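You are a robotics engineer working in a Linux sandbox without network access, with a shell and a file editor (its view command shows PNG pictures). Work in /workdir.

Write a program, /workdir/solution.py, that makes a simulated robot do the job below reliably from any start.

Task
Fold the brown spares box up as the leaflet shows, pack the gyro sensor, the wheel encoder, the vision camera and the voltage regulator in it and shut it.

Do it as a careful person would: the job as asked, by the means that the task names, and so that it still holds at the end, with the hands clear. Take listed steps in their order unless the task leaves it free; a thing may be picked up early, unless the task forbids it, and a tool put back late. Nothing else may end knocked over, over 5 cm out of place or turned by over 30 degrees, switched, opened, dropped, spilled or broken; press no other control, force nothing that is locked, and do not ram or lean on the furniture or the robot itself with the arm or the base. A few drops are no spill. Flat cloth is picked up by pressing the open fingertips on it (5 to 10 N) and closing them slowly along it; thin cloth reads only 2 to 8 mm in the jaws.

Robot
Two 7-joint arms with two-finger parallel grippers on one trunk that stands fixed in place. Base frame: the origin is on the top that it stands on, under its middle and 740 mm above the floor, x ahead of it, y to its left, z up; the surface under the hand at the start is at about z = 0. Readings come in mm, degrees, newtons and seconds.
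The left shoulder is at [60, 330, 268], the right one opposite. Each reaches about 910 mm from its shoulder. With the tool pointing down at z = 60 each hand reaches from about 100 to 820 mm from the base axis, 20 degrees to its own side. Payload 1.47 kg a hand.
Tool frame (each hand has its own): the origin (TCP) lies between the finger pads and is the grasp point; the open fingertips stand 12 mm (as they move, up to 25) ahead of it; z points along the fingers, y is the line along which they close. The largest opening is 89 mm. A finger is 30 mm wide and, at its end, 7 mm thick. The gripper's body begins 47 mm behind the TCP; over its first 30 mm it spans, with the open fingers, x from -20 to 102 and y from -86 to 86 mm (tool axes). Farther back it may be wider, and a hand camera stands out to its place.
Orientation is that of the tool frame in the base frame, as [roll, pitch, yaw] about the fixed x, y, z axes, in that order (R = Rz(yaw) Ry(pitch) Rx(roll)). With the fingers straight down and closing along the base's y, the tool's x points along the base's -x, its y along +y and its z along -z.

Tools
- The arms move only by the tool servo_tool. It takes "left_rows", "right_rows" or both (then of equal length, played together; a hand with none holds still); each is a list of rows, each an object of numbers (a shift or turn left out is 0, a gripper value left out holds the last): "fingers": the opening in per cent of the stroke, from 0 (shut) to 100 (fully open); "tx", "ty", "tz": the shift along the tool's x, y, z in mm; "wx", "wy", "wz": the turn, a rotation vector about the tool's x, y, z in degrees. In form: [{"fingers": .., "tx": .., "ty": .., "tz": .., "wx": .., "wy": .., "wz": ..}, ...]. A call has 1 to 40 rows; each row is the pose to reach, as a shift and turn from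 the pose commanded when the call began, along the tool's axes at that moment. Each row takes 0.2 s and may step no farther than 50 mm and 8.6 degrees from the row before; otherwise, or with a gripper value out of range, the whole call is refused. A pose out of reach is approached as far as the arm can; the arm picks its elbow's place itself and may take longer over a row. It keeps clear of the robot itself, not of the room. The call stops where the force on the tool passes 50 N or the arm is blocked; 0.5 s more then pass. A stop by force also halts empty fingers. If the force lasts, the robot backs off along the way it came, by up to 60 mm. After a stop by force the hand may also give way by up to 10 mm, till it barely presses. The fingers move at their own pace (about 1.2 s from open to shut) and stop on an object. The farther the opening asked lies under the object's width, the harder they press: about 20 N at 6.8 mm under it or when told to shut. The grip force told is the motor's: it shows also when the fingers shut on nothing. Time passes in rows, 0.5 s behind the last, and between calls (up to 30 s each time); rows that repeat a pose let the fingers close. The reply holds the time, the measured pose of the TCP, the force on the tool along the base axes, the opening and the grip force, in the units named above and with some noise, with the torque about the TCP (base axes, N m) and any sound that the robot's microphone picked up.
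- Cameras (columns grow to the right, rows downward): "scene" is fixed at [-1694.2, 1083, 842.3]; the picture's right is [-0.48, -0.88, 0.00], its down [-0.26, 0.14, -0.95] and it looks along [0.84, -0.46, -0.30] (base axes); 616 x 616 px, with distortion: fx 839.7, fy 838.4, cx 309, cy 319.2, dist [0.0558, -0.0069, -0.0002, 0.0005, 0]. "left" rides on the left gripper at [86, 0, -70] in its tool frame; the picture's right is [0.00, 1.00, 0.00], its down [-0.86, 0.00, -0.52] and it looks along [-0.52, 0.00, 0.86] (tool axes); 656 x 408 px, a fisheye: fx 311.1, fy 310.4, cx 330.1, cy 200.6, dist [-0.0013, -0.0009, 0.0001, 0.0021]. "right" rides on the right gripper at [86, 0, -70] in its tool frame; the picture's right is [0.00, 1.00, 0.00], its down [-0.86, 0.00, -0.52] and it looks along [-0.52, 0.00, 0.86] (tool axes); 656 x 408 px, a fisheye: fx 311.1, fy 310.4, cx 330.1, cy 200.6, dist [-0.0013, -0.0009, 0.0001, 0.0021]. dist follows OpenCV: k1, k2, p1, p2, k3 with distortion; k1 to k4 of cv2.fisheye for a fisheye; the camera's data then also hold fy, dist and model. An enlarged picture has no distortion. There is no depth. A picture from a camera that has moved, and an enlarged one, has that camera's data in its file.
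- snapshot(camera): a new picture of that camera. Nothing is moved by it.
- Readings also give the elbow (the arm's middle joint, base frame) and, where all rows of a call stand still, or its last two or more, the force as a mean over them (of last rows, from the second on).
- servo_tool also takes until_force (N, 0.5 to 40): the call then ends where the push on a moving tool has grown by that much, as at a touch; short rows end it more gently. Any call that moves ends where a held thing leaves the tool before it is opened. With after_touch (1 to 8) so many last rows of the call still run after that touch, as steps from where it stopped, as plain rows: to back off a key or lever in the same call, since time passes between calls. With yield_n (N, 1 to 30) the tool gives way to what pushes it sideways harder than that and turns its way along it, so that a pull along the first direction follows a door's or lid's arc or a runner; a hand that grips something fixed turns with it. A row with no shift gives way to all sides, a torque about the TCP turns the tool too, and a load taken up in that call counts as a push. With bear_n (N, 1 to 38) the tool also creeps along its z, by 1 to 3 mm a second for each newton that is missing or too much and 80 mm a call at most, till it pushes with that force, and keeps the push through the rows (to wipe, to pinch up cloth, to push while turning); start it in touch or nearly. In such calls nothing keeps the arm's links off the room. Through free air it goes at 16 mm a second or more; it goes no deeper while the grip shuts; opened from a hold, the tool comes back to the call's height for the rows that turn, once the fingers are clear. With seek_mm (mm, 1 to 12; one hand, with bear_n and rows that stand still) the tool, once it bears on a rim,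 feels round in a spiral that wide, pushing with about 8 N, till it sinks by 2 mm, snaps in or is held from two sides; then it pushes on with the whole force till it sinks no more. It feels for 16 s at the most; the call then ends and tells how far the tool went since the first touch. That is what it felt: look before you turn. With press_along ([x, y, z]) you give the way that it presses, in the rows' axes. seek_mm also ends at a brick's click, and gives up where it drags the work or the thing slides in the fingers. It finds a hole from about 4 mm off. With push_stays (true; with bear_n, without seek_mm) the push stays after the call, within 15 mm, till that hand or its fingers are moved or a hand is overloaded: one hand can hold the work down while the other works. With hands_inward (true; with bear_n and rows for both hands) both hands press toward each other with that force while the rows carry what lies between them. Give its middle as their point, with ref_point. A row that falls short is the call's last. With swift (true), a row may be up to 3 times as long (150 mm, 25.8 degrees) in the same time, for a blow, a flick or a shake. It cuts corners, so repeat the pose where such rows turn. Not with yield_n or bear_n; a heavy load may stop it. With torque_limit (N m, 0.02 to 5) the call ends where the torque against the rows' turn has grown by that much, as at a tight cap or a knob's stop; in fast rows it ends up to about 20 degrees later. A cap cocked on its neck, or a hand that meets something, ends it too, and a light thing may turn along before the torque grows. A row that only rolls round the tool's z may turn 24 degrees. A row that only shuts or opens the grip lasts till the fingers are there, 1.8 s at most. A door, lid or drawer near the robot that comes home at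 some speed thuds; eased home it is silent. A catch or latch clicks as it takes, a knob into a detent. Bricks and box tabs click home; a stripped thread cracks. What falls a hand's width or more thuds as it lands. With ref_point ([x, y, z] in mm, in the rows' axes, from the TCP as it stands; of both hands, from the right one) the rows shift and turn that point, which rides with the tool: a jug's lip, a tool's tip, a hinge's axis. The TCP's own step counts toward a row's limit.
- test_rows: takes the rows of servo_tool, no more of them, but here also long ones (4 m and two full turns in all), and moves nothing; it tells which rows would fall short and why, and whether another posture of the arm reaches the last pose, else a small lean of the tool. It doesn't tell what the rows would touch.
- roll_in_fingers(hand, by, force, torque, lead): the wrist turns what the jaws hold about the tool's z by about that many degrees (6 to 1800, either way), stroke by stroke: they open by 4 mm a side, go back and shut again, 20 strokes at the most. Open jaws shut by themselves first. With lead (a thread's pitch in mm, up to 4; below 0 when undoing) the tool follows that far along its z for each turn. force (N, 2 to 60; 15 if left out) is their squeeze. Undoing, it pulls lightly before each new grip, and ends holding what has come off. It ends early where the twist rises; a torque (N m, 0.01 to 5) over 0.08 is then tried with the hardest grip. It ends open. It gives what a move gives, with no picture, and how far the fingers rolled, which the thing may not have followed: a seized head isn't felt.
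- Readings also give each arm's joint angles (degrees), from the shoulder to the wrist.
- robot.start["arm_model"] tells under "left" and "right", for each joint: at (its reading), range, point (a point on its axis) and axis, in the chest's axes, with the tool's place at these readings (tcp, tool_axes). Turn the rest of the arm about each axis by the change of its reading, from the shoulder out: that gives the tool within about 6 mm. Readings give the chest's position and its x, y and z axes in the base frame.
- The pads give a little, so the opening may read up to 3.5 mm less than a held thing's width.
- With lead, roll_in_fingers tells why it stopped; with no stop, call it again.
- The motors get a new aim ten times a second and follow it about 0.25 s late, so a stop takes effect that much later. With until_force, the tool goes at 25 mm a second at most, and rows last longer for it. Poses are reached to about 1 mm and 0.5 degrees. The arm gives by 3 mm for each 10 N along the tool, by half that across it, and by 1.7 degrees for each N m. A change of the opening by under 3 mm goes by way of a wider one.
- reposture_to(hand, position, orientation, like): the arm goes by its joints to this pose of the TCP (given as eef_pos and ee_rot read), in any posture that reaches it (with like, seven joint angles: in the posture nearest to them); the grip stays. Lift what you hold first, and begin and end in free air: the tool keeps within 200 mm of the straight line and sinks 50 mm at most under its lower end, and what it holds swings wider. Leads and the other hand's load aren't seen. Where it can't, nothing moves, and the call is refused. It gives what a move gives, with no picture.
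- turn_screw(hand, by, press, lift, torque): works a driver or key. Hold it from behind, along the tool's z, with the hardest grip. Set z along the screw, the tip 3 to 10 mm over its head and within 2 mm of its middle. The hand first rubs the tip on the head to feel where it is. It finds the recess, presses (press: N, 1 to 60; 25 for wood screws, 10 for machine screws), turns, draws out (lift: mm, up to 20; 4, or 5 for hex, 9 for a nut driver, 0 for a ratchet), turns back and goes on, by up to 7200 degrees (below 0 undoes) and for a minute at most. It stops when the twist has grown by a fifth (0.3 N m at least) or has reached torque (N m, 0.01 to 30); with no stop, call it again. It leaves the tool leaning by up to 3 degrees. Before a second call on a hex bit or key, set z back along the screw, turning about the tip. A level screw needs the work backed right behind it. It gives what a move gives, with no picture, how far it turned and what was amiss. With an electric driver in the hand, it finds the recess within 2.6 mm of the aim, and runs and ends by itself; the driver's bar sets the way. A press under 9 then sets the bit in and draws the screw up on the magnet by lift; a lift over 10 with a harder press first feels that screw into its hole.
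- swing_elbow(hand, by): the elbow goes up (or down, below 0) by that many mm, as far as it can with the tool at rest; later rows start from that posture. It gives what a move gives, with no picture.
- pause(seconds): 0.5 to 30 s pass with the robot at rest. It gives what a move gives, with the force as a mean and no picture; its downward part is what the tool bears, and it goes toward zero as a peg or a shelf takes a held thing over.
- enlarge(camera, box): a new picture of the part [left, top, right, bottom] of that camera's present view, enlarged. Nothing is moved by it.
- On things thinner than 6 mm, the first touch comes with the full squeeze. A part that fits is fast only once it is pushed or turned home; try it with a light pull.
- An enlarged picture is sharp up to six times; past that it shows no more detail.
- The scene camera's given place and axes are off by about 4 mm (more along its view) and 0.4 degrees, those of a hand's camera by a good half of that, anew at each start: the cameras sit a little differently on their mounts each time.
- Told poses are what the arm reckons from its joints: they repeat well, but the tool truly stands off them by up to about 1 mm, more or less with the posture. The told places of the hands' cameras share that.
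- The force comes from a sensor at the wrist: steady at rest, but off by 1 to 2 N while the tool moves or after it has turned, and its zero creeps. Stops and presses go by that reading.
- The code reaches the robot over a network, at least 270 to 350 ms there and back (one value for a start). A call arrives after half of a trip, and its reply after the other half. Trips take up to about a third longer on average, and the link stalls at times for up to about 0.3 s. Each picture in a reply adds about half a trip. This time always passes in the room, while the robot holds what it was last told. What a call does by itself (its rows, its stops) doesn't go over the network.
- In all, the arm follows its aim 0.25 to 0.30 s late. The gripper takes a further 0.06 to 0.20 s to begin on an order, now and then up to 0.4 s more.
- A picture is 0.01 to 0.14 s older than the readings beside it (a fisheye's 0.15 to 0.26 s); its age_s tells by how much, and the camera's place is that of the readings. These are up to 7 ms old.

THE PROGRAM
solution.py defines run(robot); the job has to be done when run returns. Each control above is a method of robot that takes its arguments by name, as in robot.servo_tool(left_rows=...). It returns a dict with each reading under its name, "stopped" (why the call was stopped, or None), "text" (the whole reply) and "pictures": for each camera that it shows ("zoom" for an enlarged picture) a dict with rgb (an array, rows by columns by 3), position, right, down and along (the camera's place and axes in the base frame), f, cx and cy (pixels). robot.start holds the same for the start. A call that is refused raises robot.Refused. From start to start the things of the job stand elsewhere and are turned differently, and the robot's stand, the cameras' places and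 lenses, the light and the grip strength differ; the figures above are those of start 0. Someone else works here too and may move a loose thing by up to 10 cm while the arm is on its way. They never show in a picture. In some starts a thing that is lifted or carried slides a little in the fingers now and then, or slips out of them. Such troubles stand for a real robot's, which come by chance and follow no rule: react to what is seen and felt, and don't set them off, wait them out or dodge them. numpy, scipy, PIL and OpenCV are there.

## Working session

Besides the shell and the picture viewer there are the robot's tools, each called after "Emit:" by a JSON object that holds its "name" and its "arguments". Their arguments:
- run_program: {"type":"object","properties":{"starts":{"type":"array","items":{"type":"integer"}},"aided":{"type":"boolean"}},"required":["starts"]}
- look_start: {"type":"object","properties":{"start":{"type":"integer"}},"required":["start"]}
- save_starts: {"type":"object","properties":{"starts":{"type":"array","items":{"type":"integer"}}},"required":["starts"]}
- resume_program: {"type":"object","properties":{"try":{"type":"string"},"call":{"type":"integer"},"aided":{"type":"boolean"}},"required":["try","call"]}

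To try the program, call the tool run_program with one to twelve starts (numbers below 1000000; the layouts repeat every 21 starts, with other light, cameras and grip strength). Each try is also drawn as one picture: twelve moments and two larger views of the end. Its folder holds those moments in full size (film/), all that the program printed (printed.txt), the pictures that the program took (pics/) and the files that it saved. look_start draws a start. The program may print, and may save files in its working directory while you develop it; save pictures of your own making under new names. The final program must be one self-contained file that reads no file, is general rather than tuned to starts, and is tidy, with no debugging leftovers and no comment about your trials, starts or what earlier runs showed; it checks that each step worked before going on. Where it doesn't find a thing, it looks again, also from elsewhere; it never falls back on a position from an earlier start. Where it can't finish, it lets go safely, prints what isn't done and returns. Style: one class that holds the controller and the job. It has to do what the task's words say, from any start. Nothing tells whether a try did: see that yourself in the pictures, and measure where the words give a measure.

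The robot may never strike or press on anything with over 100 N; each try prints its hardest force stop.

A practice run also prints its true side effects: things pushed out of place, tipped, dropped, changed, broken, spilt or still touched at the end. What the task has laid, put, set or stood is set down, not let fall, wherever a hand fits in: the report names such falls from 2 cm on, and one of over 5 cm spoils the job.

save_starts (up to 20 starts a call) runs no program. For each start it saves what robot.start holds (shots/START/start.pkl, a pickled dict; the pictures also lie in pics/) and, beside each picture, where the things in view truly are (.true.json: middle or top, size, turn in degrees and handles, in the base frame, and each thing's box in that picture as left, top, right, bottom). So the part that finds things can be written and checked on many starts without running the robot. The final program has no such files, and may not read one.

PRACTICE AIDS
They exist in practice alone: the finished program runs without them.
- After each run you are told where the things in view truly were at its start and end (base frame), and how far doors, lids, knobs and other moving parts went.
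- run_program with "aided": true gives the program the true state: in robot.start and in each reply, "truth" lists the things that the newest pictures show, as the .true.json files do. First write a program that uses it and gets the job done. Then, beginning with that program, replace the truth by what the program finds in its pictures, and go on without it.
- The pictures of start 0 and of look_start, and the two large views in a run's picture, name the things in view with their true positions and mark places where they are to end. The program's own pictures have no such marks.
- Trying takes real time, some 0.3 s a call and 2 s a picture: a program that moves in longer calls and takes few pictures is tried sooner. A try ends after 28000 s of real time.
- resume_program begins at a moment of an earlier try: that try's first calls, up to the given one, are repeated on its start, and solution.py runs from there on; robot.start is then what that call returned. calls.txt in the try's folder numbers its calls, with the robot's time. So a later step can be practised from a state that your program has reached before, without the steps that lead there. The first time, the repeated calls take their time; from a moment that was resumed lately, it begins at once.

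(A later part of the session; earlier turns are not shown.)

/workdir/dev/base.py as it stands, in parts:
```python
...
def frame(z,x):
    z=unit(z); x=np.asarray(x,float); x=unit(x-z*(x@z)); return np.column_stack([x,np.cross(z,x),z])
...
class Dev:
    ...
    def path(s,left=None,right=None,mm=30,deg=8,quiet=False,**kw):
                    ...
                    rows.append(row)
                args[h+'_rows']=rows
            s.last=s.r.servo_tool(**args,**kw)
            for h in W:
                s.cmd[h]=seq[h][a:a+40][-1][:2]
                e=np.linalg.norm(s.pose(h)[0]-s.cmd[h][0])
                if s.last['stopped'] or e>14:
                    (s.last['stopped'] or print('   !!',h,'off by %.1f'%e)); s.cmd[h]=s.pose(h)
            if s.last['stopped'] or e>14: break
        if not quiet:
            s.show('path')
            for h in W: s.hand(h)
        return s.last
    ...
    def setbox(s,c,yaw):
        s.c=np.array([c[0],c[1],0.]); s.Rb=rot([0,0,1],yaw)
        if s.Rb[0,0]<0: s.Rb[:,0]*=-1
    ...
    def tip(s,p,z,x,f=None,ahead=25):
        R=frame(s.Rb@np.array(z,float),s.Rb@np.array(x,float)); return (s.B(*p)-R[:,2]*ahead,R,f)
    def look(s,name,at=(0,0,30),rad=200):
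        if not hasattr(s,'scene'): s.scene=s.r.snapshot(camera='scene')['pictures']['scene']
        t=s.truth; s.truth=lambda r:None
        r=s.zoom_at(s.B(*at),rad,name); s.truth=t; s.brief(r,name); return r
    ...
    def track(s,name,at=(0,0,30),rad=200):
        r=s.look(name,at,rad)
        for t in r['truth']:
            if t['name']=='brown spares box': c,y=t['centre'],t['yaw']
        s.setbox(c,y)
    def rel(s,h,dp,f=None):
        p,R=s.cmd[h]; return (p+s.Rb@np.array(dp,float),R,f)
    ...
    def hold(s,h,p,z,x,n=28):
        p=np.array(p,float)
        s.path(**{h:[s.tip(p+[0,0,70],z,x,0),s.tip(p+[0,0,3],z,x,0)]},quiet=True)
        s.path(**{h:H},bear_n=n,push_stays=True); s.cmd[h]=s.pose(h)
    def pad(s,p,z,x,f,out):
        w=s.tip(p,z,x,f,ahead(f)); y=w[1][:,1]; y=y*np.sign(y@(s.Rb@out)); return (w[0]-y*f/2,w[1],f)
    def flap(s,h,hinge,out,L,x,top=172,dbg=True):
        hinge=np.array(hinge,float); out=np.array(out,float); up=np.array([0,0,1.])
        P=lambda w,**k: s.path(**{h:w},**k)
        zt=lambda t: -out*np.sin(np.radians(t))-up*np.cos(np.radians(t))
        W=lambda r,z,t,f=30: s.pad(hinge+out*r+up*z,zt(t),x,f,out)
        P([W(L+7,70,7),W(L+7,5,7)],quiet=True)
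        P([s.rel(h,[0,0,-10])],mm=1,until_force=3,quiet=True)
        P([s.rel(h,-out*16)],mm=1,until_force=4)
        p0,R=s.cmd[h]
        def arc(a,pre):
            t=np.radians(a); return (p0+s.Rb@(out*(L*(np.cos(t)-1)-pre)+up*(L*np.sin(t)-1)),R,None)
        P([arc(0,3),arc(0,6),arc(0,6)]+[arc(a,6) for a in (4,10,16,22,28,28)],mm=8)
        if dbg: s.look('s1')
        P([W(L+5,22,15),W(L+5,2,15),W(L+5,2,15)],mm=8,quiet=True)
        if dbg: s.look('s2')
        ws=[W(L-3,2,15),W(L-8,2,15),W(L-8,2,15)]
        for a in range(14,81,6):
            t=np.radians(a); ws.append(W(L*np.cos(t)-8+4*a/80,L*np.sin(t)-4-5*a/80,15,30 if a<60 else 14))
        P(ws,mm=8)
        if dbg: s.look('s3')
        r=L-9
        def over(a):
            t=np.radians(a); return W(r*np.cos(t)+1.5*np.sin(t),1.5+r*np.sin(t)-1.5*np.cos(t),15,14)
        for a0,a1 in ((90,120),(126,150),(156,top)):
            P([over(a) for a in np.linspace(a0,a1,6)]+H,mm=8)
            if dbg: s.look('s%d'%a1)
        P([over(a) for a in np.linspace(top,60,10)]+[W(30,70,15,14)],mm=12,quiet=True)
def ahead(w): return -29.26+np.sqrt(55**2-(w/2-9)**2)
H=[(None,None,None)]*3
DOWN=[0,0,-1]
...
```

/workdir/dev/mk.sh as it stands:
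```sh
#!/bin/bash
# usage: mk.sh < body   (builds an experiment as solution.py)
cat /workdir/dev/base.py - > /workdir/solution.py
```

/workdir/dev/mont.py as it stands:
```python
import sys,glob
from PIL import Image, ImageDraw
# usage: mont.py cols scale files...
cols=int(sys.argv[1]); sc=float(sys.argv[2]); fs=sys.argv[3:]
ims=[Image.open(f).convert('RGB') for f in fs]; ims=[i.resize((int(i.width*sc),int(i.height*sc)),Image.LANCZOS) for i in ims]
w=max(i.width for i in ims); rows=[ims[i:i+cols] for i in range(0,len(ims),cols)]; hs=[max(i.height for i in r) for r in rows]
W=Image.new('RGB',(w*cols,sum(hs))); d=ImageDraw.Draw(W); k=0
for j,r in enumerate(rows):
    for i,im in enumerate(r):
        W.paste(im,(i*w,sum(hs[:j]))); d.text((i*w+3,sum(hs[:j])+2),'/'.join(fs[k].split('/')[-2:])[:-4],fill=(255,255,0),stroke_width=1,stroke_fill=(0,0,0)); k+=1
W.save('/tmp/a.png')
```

Emit:
{"name": "resume_program", "arguments": {"try": "013_start4", "call": 21, "aided": true}}

```text
start 4: the program ran to its end; ended at 77 s after 22 calls; force stops 0; side effects: spares box is still touched; spares box left side is still touched; picture: runs/015_start4/film.png
truly, at the start (base frame, mm): brown spares box middle [109.0, -148.0, 2.0], turned 178.0 degrees; gyro sensor middle [47.0, 162.0, 17.0], turned -100.0 degrees; brown spares box inside top [109.0, -149.0, 3.0], turned 178.0 degrees; wheel encoder middle [119.0, 192.0, 17.0], turned -93.0 degrees; vision camera middle [191.0, 162.0, 18.0], turned -86.0 degrees; voltage regulator middle [263.0, 198.0, 17.0], turned -79.0 degrees; leaflet middle [540.0, -98.0, 133.0], turned -94.0 degrees; brown spares box left front ear middle [227.0, -44.0, 2.0], turned to -0.0 degrees (shut 90.0, open 0.0); brown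 spares box left side middle [224.0, -151.0, 2.0], turned to 0.0 degrees (shut 90.0, open 0.0)
truly, at the end (base frame, mm): brown spares box middle [153.0, -126.0, 2.0], turned -180.0 degrees; gyro sensor middle [47.0, 162.0, 17.0], turned -100.0 degrees; brown spares box inside top [153.0, -127.0, 3.0], turned -180.0 degrees; wheel encoder middle [119.0, 192.0, 17.0], turned -93.0 degrees; vision camera middle [191.0, 162.0, 18.0], turned -86.0 degrees; voltage regulator middle [263.0, 198.0, 17.0], turned -79.0 degrees; brown spares box left side middle [227.0, -125.0, 17.0], turned to 137.8 degrees (shut 90.0, open 0.0); brown spares box right side middle [38.0, -126.0, 2.0], turned to 0.2 degrees (shut 90.0, open 0.0); brown spares box left back ear middle [238.0, -225.0, 29.0], turned to -35.9 degrees (shut 90.0, open 0.0); brown spares box front wall middle [152.0, -20.0, 2.0], turned to 0.1 degrees (shut 90.0, open 0.0); brown spares box right front ear middle [37.0, -19.0, 2.0], turned to 0.0 degrees (shut 90.0, open 0.0); brown spares box back wall middle [153.0, -231.0, 2.0], turned to 0.1 degrees (shut 90.0, open 0.0); brown spares box left front ear middle [238.0, -23.0, 30.0], turned to -35.8 degrees (shut 90.0, open 0.0); brown spares box right back ear middle [38.0, -231.0, 2.0], turned to 0.2 degrees (shut 90.0, open 0.0); brown spares box wall top middle [152.0, 6.0, 2.0], turned to -0.0 degrees (shut 90.0, open 0.0); brown spares box inner wall middle [152.0, 33.0, 2.0], turned to -0.0 degrees (shut 90.0, open 0.0)
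truly, parts that move: brown spares box left front ear turns from 90 (shut) to 0 (open) degrees: -0 at the start, -70.5 to 0.1 on the way, -35.8 at the end; brown spares box left side turns from 90 (shut) to 0 (open) degrees: 0 at the start, 0 to 158.5 on the way, 137.8 at the end; brown spares box back wall turns from 90 (shut) to 0 (open) degrees: 0 at the start, 0 to 0.2 on the way, 0.1 at the end; brown spares box left back ear turns from 90 (shut) to 0 (open) degrees: 0.2 at the start, -70.5 to 0.4 on the way, -35.9 at the end; brown spares box front wall turns from 90 (shut) to 0 (open) degrees: 0.1 at the start, 0.1 to 0.2 on the way, 0.1 at the end; brown spares box wall top turns from 90 (shut) to 0 (open) degrees: -0 at the start, -0 to -0 on the way, -0 at the end; brown spares box right side turns from 90 (shut) to 0 (open) degrees: 0.1 at the start, 0.1 to 0.2 on the way, 0.2 at the end; brown spares box inner wall turns from 90 (shut) to 0 (open) degrees: -0 at the start, -0 to -0 on the way, -0 at the end
 41 l tip [-54.  -13.8   1.8] F [ -3.3 -10.6  28. ] w 0.0 q 70,17,17,133,-31,33,24
 51 r tip [120.9  20.    3. ] F [ 1.3 -0.1  0. ] w 30.0 q 22,-5,17,161,11,29,-61
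 54 r tip [114.1  19.7  24.2] F [ 9.2  3.4 -0.2] w 31.6 q 23,-11,17,162,13,34,-61
  T s1 box [153.0, -125.0, 2.0] y-180.0 t0 LS=27
  T s2 box [153.0, -125.0, 2.0] y-180.0 t0 LS=9
 62 r tip [91.5 19.3 40. ] F [ 4.6 -0.   0.8] w 14.8 q 23,-12,15,158,17,46,-65
  T s3 box [153.0, -125.0, 2.0] y-180.0 t0 LS=78
 65 r tip [69.1 18.9 38.1] F [2.7 0.1 3.3] w 14.4 q 25,-15,16,161,19,45,-64
  T s120 box [153.0, -126.0, 2.0] y-180.0 t0 LS=111
 69 r tip [56.3 18.8 27.4] F [3.2 2.6 8.1] w 14.4 q 26,-15,17,164,21,43,-63
  T s150 box [153.0, -126.0, 2.0] y-180.0 t0 LS=139 LBE=-8 LFE=-8
 73 r tip [53.8 18.8 12.2] F [ 7.2  8.4 19.4] w 20.4 q 27,-12,18,165,22,38,-63
  T s180 box [153.0, -126.0, 1.0] y-180.0 t0 LS=158 LBE=-70 LFE=-70
  T e box [153.0, -126.0, 2.0] y-180.0 t0 LS=137 LBE=-36 LFE=-36
 75 l tip [-51.9 -13.3   1.9] F [-3.6 -7.  26.2] w 0.0 q 70,17,17,133,-31,33,24
```

```bash
cd /workdir/runs/015_start4 && python3 /workdir/dev/mont.py 3 1 s150.png s180.png f.png; tail -12 calls.txt | tr '\n' ';'; tail -5 printed.txt
```

```text
32 57.6 s enlarge;33 61.9 s servo_tool;34 62.2 s enlarge;35 65.3 s servo_tool;36 65.6 s enlarge;37 68.7 s servo_tool;38 69.0 s enlarge;39 72.7 s servo_tool;40 73.0 s enlarge;41 75.3 s servo_tool;42 75.6 s enlarge;43 76.3 s enlarge;  T s150 box [153.0, -126.0, 2.0] y-180.0 t0 LS=139 LBE=-8 LFE=-8
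 73 r tip [53.8 18.8 12.2] F [ 7.2  8.4 19.4] w 20.4 q 27,-12,18,165,22,38,-63
  T s180 box [153.0, -126.0, 1.0] y-180.0 t0 LS=158 LBE=-70 LFE=-70
  T e box [153.0, -126.0, 2.0] y-180.0 t0 LS=137 LBE=-36 LFE=-36
 75 l tip [-51.9 -13.3   1.9] F [-3.6 -7.  26.2] w 0.0 q 70,17,17,133,-31,33,24
```

View /tmp/a.png

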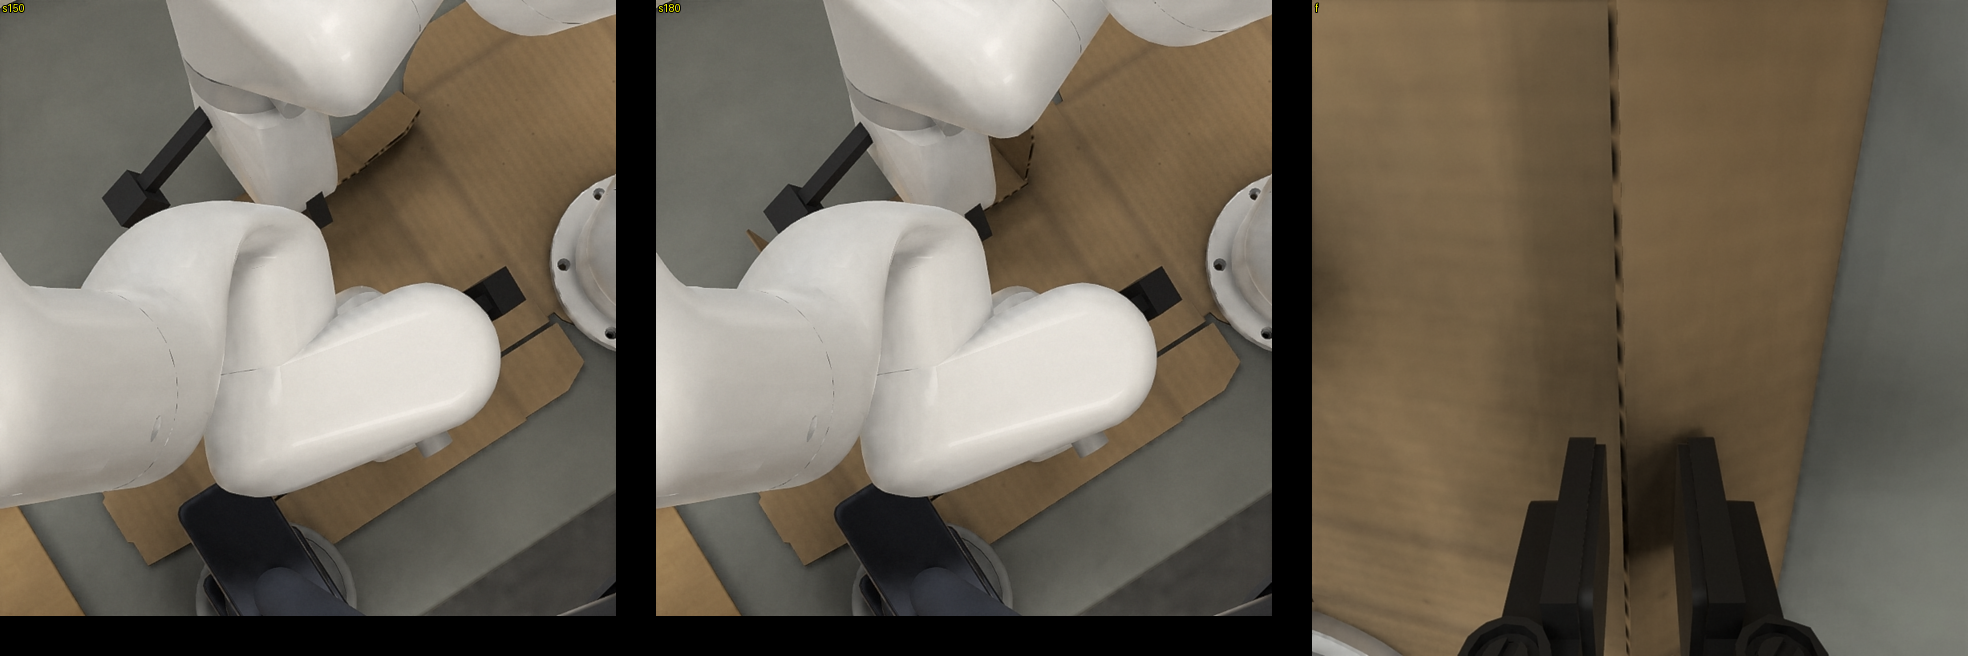

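```bash
cd /workdir
python3 - <<'EOF'
s=open('dev/base.py').read()
s=s.replace("""            if s.last['stopped'] or e>14: break
""","""            if s.last['stopped'] and 'held thing' in s.last['stopped']:
                k=a+int(s.last['stopped'].split()[3])-1
                return s.path(**{h:seq[h][k:] for h in W},mm=max(mm,20),deg=deg,quiet=quiet,**kw)
            if s.last['stopped'] or e>14: break
""")
open('dev/base.py','w').write(s)
EOF
dev/mk.sh <<'EOF'
def run(robot):
    s=d=Dev(robot); d.setbox([153.3,-126],180)
    xl=[0,1,0]; x=xr=[0,-1,0]; h='right'
    hinge=np.array((91.5,20,0)); out=np.array((1.,0,0)); up=np.array([0,0,1.]); L=46.5
    P=lambda w,**k: s.path(**{h:w},**k)
    zt=lambda t: -out*np.sin(np.radians(t))-up*np.cos(np.radians(t))
    W=lambda r,z,t,f=30: s.pad(hinge+out*r+up*z,zt(t),x,f,out)
    r=L-8
    def over(a,f=16):
        t=np.radians(a); return W(r*np.cos(t)+1.5*np.sin(t),1.5+r*np.sin(t)-1.5*np.cos(t),15,f)
    top=146
    for i,nx in enumerate((146,146,146,158,170,0)):
        P([over(a) for a in np.linspace(top,90,6)]+[over(62,30)]+H,mm=12,quiet=True); s.look('r%d'%i)
        if not nx: break
        top=nx
        P([over(a) for a in np.linspace(80,top,8)]+H,mm=12)
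        if i==2: robot.pause(seconds=10)
        s.look('p%d'%i)
EOF
```

```text
(no output)
```

Emit:
{"name": "resume_program", "arguments": {"try": "015_start4", "call": 37, "aided": true}}

```text
start 4: the program ran to its end; ended at 121 s after 24 calls; force stops 0; side effects: spares box is still touched; picture: runs/016_start4/film.png
truly, at the start (base frame, mm): brown spares box middle [109.0, -148.0, 2.0], turned 178.0 degrees; gyro sensor middle [47.0, 162.0, 17.0], turned -100.0 degrees; brown spares box inside top [109.0, -149.0, 3.0], turned 178.0 degrees; wheel encoder middle [119.0, 192.0, 17.0], turned -93.0 degrees; vision camera middle [191.0, 162.0, 18.0], turned -86.0 degrees; voltage regulator middle [263.0, 198.0, 17.0], turned -79.0 degrees; leaflet middle [540.0, -98.0, 133.0], turned -94.0 degrees; brown spares box left front ear middle [227.0, -44.0, 2.0], turned to -0.0 degrees (shut 90.0, open 0.0); brown spares box left side middle [224.0, -151.0, 2.0], turned to 0.0 degrees (shut 90.0, open 0.0)
truly, at the end (base frame, mm): brown spares box middle [153.0, -127.0, 2.0], turned -180.0 degrees; gyro sensor middle [47.0, 162.0, 17.0], turned -100.0 degrees; brown spares box inside top [153.0, -128.0, 3.0], turned -180.0 degrees; wheel encoder middle [119.0, 192.0, 17.0], turned -93.0 degrees; vision camera middle [191.0, 162.0, 18.0], turned -86.0 degrees; voltage regulator middle [263.0, 198.0, 17.0], turned -79.0 degrees; brown spares box left side middle [243.0, -126.0, 25.0], turned to 93.2 degrees (shut 90.0, open 0.0); brown spares box right side middle [38.0, -127.0, 2.0], turned to 0.2 degrees (shut 90.0, open 0.0); brown spares box left back ear middle [261.0, -225.0, 26.0], turned to -39.6 degrees (shut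 90.0, open 0.0); brown spares box front wall middle [152.0, -22.0, 2.0], turned to 0.1 degrees (shut 90.0, open 0.0); brown spares box right front ear middle [37.0, -20.0, 2.0], turned to 0.0 degrees (shut 90.0, open 0.0); brown spares box left front ear middle [261.0, -26.0, 26.0], turned to -39.6 degrees (shut 90.0, open 0.0); brown spares box back wall middle [153.0, -232.0, 2.0], turned to 0.1 degrees (shut 90.0, open 0.0); brown spares box right back ear middle [39.0, -232.0, 2.0], turned to 0.2 degrees (shut 90.0, open 0.0); brown spares box wall top middle [152.0, 5.0, 2.0], turned to -0.0 degrees (shut 90.0, open 0.0); brown spares box inner wall middle [152.0, 32.0, 2.0], turned to -0.0 degrees (shut 90.0, open 0.0)
truly, parts that move: brown spares box left front ear turns from 90 (shut) to 0 (open) degrees: -0 at the start, -77.5 to 0.1 on the way, -39.6 at the end; brown spares box left side turns from 90 (shut) to 0 (open) degrees: 0 at the start, 0 to 160.7 on the way, 93.2 at the end; brown spares box right side turns from 90 (shut) to 0 (open) degrees: 0.2 at the start, 0.2 to 0.2 on the way, 0.2 at the end; brown spares box front wall turns from 90 (shut) to 0 (open) degrees: 0.1 at the start, 0.1 to 0.1 on the way, 0.1 at the end; brown spares box back wall turns from 90 (shut) to 0 (open) degrees: -0 at the start, -0 to 0.1 on the way, 0.1 at the end; brown spares box wall top turns from 90 (shut) to 0 (open) degrees: -0 at the start, -0 to -0 on the way, -0 at the end; brown spares box right front ear turns from 90 (shut) to 0 (open) degrees: 0 at the start, 0 to 0 on the way, 0 at the end; brown spares box right back ear turns from 90 (shut) to 0 (open) degrees: 0.2 at the start, 0.2 to 0.2 on the way, 0.2 at the end
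  T r0 box [153.0, -126.0, 2.0] y-180.0 t0 LS=74 LBE=-1 LFE=-1
 76 r tip [53.6 20.6 26.8] F [7.6 5.  7.7] w 16.4 q 27,-16,17,165,22,43,-64
  T p0 box [153.0, -126.0, 2.0] y-180.0 t0 LS=142 LBE=-17 LFE=-17
  T r1 box [153.0, -126.0, 2.0] y-180.0 t0 LS=80 LBE=-5 LFE=-5
 83 r tip [53.4 20.5 26.5] F [7.1 3.9 6.9] w 16.4 q 27,-16,17,165,22,42,-64
  T p1 box [153.0, -126.0, 2.0] y-180.0 t0 LS=143 LBE=-19 LFE=-19
  T r2 box [153.0, -126.0, 2.0] y-180.0 t0 LS=83 LBE=-6 LFE=-6
 91 r tip [53.2 20.7 26.6] F [7.1 3.6 6.3] w 16.8 q 27,-16,17,165,22,42,-64
  T p2 box [153.0, -126.0, 2.0] y-180.0 t0 LS=144 LBE=-22 LFE=-22
  T r3 box [153.0, -127.0, 2.0] y-180.0 t0 LS=86 LBE=-10 LFE=-10
 109 r tip [51.1 20.4 23.1] F [ 8.4  7.5 14.5] w 16.4 q 28,-15,17,165,22,41,-64
  T p3 box [153.0, -127.0, 1.0] y-180.0 t0 LS=151 LBE=-42 LFE=-42
  T r4 box [153.0, -127.0, 2.0] y-180.0 t0 LS=89 LBE=-25 LFE=-25
 116 r tip [49.1 20.8 16. ] F [ 9.   8.6 17.7] w 16.8 q 28,-14,17,166,22,39,-64
  T p4 box [153.0, -127.0, 1.0] y-180.0 t0 LS=161 LBE=-77 LFE=-78
  T r5 box [153.0, -127.0, 2.0] y-180.0 t0 LS=93 LBE=-40 LFE=-40
```

```bash
cd /workdir
python3 - <<'EOF'
s=open('dev/base.py').read()
a=s.index("        r=L-9\n"); b=s.index("def ahead")
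s=s[:a]+"""        r=L-8
        def over(a,f=16):
            t=np.radians(a); return W(r*np.cos(t)+1.5*np.sin(t),1.5+r*np.sin(t)-1.5*np.cos(t),15,f)
        for k in range(reps):
            P([over(a) for a in np.linspace(88,top,7)]+H,mm=12,quiet=k<reps-1)
            if k==reps-1: s.look('top')
            P([over(a) for a in np.linspace(top,80,7)],mm=12,quiet=True)
        P([over(75,24),W(10,70,15,24)],mm=12,quiet=True)
    def ear(s,h,su,sv,z,x,top=160,a0=-25,reps=1):
        R=frame(z,x); zt=27
        C=np.array([(i*a,j*b,-c) for a,b,c in((15,6,0),(15,6,19),(8,11,8),(8,11,19)) for i in(1,-1) for j in(1,-1)])@R.T
        def W(a,zz=zt):
            t=np.radians(a); e=np.array([-su*np.sin(t),sv*np.cos(t),0]); n=np.array([su*np.cos(t),sv*np.sin(t),0])
            return s.tip(np.array([su*91.5,sv*78.4,zz])+(32 if sv>0 else 36)*e+n*(1.5+(-C@n).max()),z,x,0)
        P=lambda w,**k: s.path(**{h:w},**k)
        P([W(a0,70),W(a0,70),W(a0,70),W(a0)],quiet=True)
        for k in range(reps):
            P([W(a) for a in np.linspace(a0 if k==0 else 80,top,12)]+H,mm=12)
            s.look('ear')
            P([W(a) for a in np.linspace(top,70,6)],mm=12,quiet=True)
        P([W(70,70)],quiet=True)
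    def shift(s,h,c,yaw,x):
        P=lambda w,**k: s.path(**{h:w},**k)
        W=lambda z,f: s.tip((92.5,10,z),DOWN,x,f)
        P([W(70,24),W(70,24),W(20,24),W(20,0)]+H,quiet=True)
        s.setbox(c,yaw); P([W(20,0)],mm=10,deg=3); P([W(20,24)]+H+[W(80,24)],quiet=True)
"""+s[b:]
s=s.replace("top=172,dbg=True","top=146,dbg=False,reps=4")
open('dev/base.py','w').write(s)
EOF
dev/mk.sh <<'EOF'
def run(robot):
    d=Dev(robot); d.setbox([153.3,-126.6],180)
    xl=[0,1,0]; xr=[0,-1,0]
    d.path(right=[d.rel('right',[0,0,45])],quiet=True)
    d.ear('right',1,-1,[-.25,0,-1],xr,160); d.look('a')
    d.ear('right',1,1,[-.25,0,-1],xr,170); d.look('b')
    d.path(left=[d.rel('left',[0,0,80]),d.rel('left',[-20,0,80])],quiet=True)
    d.shift('right',(198,-112),180,xr); d.track('c')
    d.hold('right',(50,40,3),[-0.2,0,-1],xr)
    d.flap('left',(-91.5,5,0),(-1,0,0),46.5,xl); d.track('d')
EOF
sed -n 50,54p runs/016_start4/calls.txt | tr '\n' ';'
```

```text
50 101.5 s pause;51 101.9 s enlarge;52 105.2 s servo_tool;53 105.5 s enlarge;54 108.9 s servo_tool;
```

Emit:
{"name": "resume_program", "arguments": {"try": "016_start4", "call": 53, "aided": true}}

```text
start 4: the program ran to its end; ended at 189 s after 38 calls; force stops 1, the hardest at 50 N; side effects: spares box is still touched; picture: runs/017_start4/film.png
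truly, at the start (base frame, mm): brown spares box middle [109.0, -148.0, 2.0], turned 178.0 degrees; gyro sensor middle [47.0, 162.0, 17.0], turned -100.0 degrees; brown spares box inside top [109.0, -149.0, 3.0], turned 178.0 degrees; wheel encoder middle [119.0, 192.0, 17.0], turned -93.0 degrees; vision camera middle [191.0, 162.0, 18.0], turned -86.0 degrees; voltage regulator middle [263.0, 198.0, 17.0], turned -79.0 degrees; leaflet middle [540.0, -98.0, 133.0], turned -94.0 degrees; brown spares box left front ear middle [227.0, -44.0, 2.0], turned to -0.0 degrees (shut 90.0, open 0.0); brown spares box left side middle [224.0, -151.0, 2.0], turned to 0.0 degrees (shut 90.0, open 0.0)
truly, at the end (base frame, mm): brown spares box middle [122.0, -148.0, 2.0], turned 174.0 degrees; gyro sensor middle [47.0, 162.0, 17.0], turned -100.0 degrees; brown spares box inside top [122.0, -149.0, 3.0], turned 174.0 degrees; wheel encoder middle [119.0, 192.0, 17.0], turned -93.0 degrees; voltage regulator middle [263.0, 198.0, 17.0], turned -79.0 degrees; brown spares box left side middle [215.0, -157.0, 25.0], turned to 85.9 degrees (shut 90.0, open 0.0); brown spares box left back ear middle [207.0, -261.0, 25.0], turned to -7.0 degrees (shut 90.0, open 0.0); brown spares box back wall middle [111.0, -253.0, 2.0], turned to 0.3 degrees (shut 90.0, open 0.0); brown spares box right side middle [7.0, -136.0, 2.0], turned to 0.0 degrees (shut 90.0, open 0.0); brown spares box right back ear middle [-3.0, -240.0, 2.0], turned to 1.1 degrees (shut 90.0, open 0.0); brown spares box right front ear middle [18.0, -29.0, 2.0], turned to 0.1 degrees (shut 90.0, open 0.0); brown spares box left front ear middle [225.0, -50.0, 25.0], turned to 1.5 degrees (shut 90.0, open 0.0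); brown spares box front wall middle [132.0, -43.0, 2.0], turned to 0.0 degrees (shut 90.0, open 0.0); brown spares box lid middle [101.0, -352.0, 2.0], turned to -0.3 degrees (shut 90.0, open 0.0); brown spares box left lid wing middle [206.0, -366.0, 2.0], turned to 0.0 degrees (shut 90.0, open 0.0); brown spares box wall top middle [135.0, -16.0, 2.0], turned to -0.0 degrees (shut 90.0, open 0.0)
truly, parts that move: brown spares box left front ear turns from 90 (shut) to 0 (open) degrees: -0 at the start, -22.2 to 4.2 on the way, 1.5 at the end; brown spares box left side turns from 90 (shut) to 0 (open) degrees: 0 at the start, 0 to 144 on the way, 85.9 at the end; brown spares box right side turns from 90 (shut) to 0 (open) degrees: 0.2 at the start, 0 to 0.4 on the way, 0 at the end; brown spares box left back ear turns from 90 (shut) to 0 (open) degrees: -7.5 at the start, -22.2 to -1 on the way, -7 at the end; brown spares box front wall turns from 90 (shut) to 0 (open) degrees: 0.1 at the start, 0 to 0.1 on the way, 0 at the end; brown spares box right front ear turns from 90 (shut) to 0 (open) degrees: 0 at the start, 0 to 0.1 on the way, 0.1 at the end; brown spares box back wall turns from 90 (shut) to 0 (open) degrees: 0.1 at the start, 0 to 0.3 on the way, 0.3 at the end; brown spares box right back ear turns from 90 (shut) to 0 (open) degrees: 0.2 at the start, 0.2 to 1.2 on the way, 1.1 at the end
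path t=113.4 stopped in row 16 (left hand): the force on the tool passed its limit at 50 N (the readings are from after the ['stops so far: 1, the hardest at 50 N']
 113 r tip [ 61.8 -68.2  34.2] F [0.9 0.4 1.2] w 0.0 q 30,-5,23,153,21,40,-53
  T ear box [131.0, -145.0, 2.0] y179.0 t0 LFE=2 LS=114 RBE=1 LBE=-10
  T a box [129.0, -146.0, 2.0] y179.0 t0 LFE=4 LS=86 RBE=1 LBE=-10
path t=127.4  ['stops so far: 1, the hardest at 50 N']
 127 r tip [67.4 49.8 26.8] F [ 0.8 -0.   0. ] w 0.0 q 25,-17,11,166,17,43,-67
  T ear box [128.0, -146.0, 2.0] y179.0 t0 LS=105 LBE=-7 IW=1 LFE=1 RBE=1
  T b box [121.0, -151.0, 2.0] y174.0 t0 LBE=-7 LS=86 IW=1 LFE=2 RBE=1
path t=140.5  ['stops so far: 1, the hardest at 50 N']
 140 r tip [92.4  9.9 19. ] F [-0.1 -0.1  0.1] w 0.0 q 20,-7,22,160,7,26,-53
  T c box [120.0, -150.0, 2.0] y174.0 t0 LS=86 LFE=2 IW=1 RBE=1 LBE=-7
path t=147.8  ["right hand out of reach, approached as far as the arm can: row 3 (row 3: the arm would meet the robot's body; short by 0.0 mm and 0.0 degrees)", 'stops so far: 1, the hardest at 50 N']
 148 r tip [48.6 39.6  2. ] F [-2.2 12.2 33.9] w 0.0 q 34,-28,14,180,26,37,-60
path t=156.5 stopped in row 15 (left hand): the force on the tool changed by as much as was asked; the commanded pose now l ['stops so far: 1, the hardest at 50 N']
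 156 l tip [-122.7    9.8    2.3] F [-1.6 -0.2 -0.2] w 30.0 q 75,23,24,124,-27,36,24
path t=159.2  ['stops so far: 1, the hardest at 50 N']
 159 l tip [-110.2   10.3   23.2] F [-0.  -0.2 -0.3] w 30.0 q 73,20,25,125,-25,38,21
path t=165.6  ['stops so far: 1, the hardest at 50 N']
 166 l tip [-89.    5.4  39.3] F [-0.1 -0.1  0. ] w 14.0 q 73,19,27,124,-34,44,29
path t=183.7  ['stops so far: 1, the hardest at 50 N']
 184 l tip [-52.6   5.1  26.8] F [ 0.2  0.1 -0.3] w 16.0 q 69,20,25,125,-37,41,27
  T top box [122.0, -148.0, 2.0] y174.0 t0 LS=86 LBE=-7 RBE=1 LFE=2
  T d box [122.0, -148.0, 2.0] y174.0 t0 LS=86 LBE=-7 RBE=1 LFE=2
```

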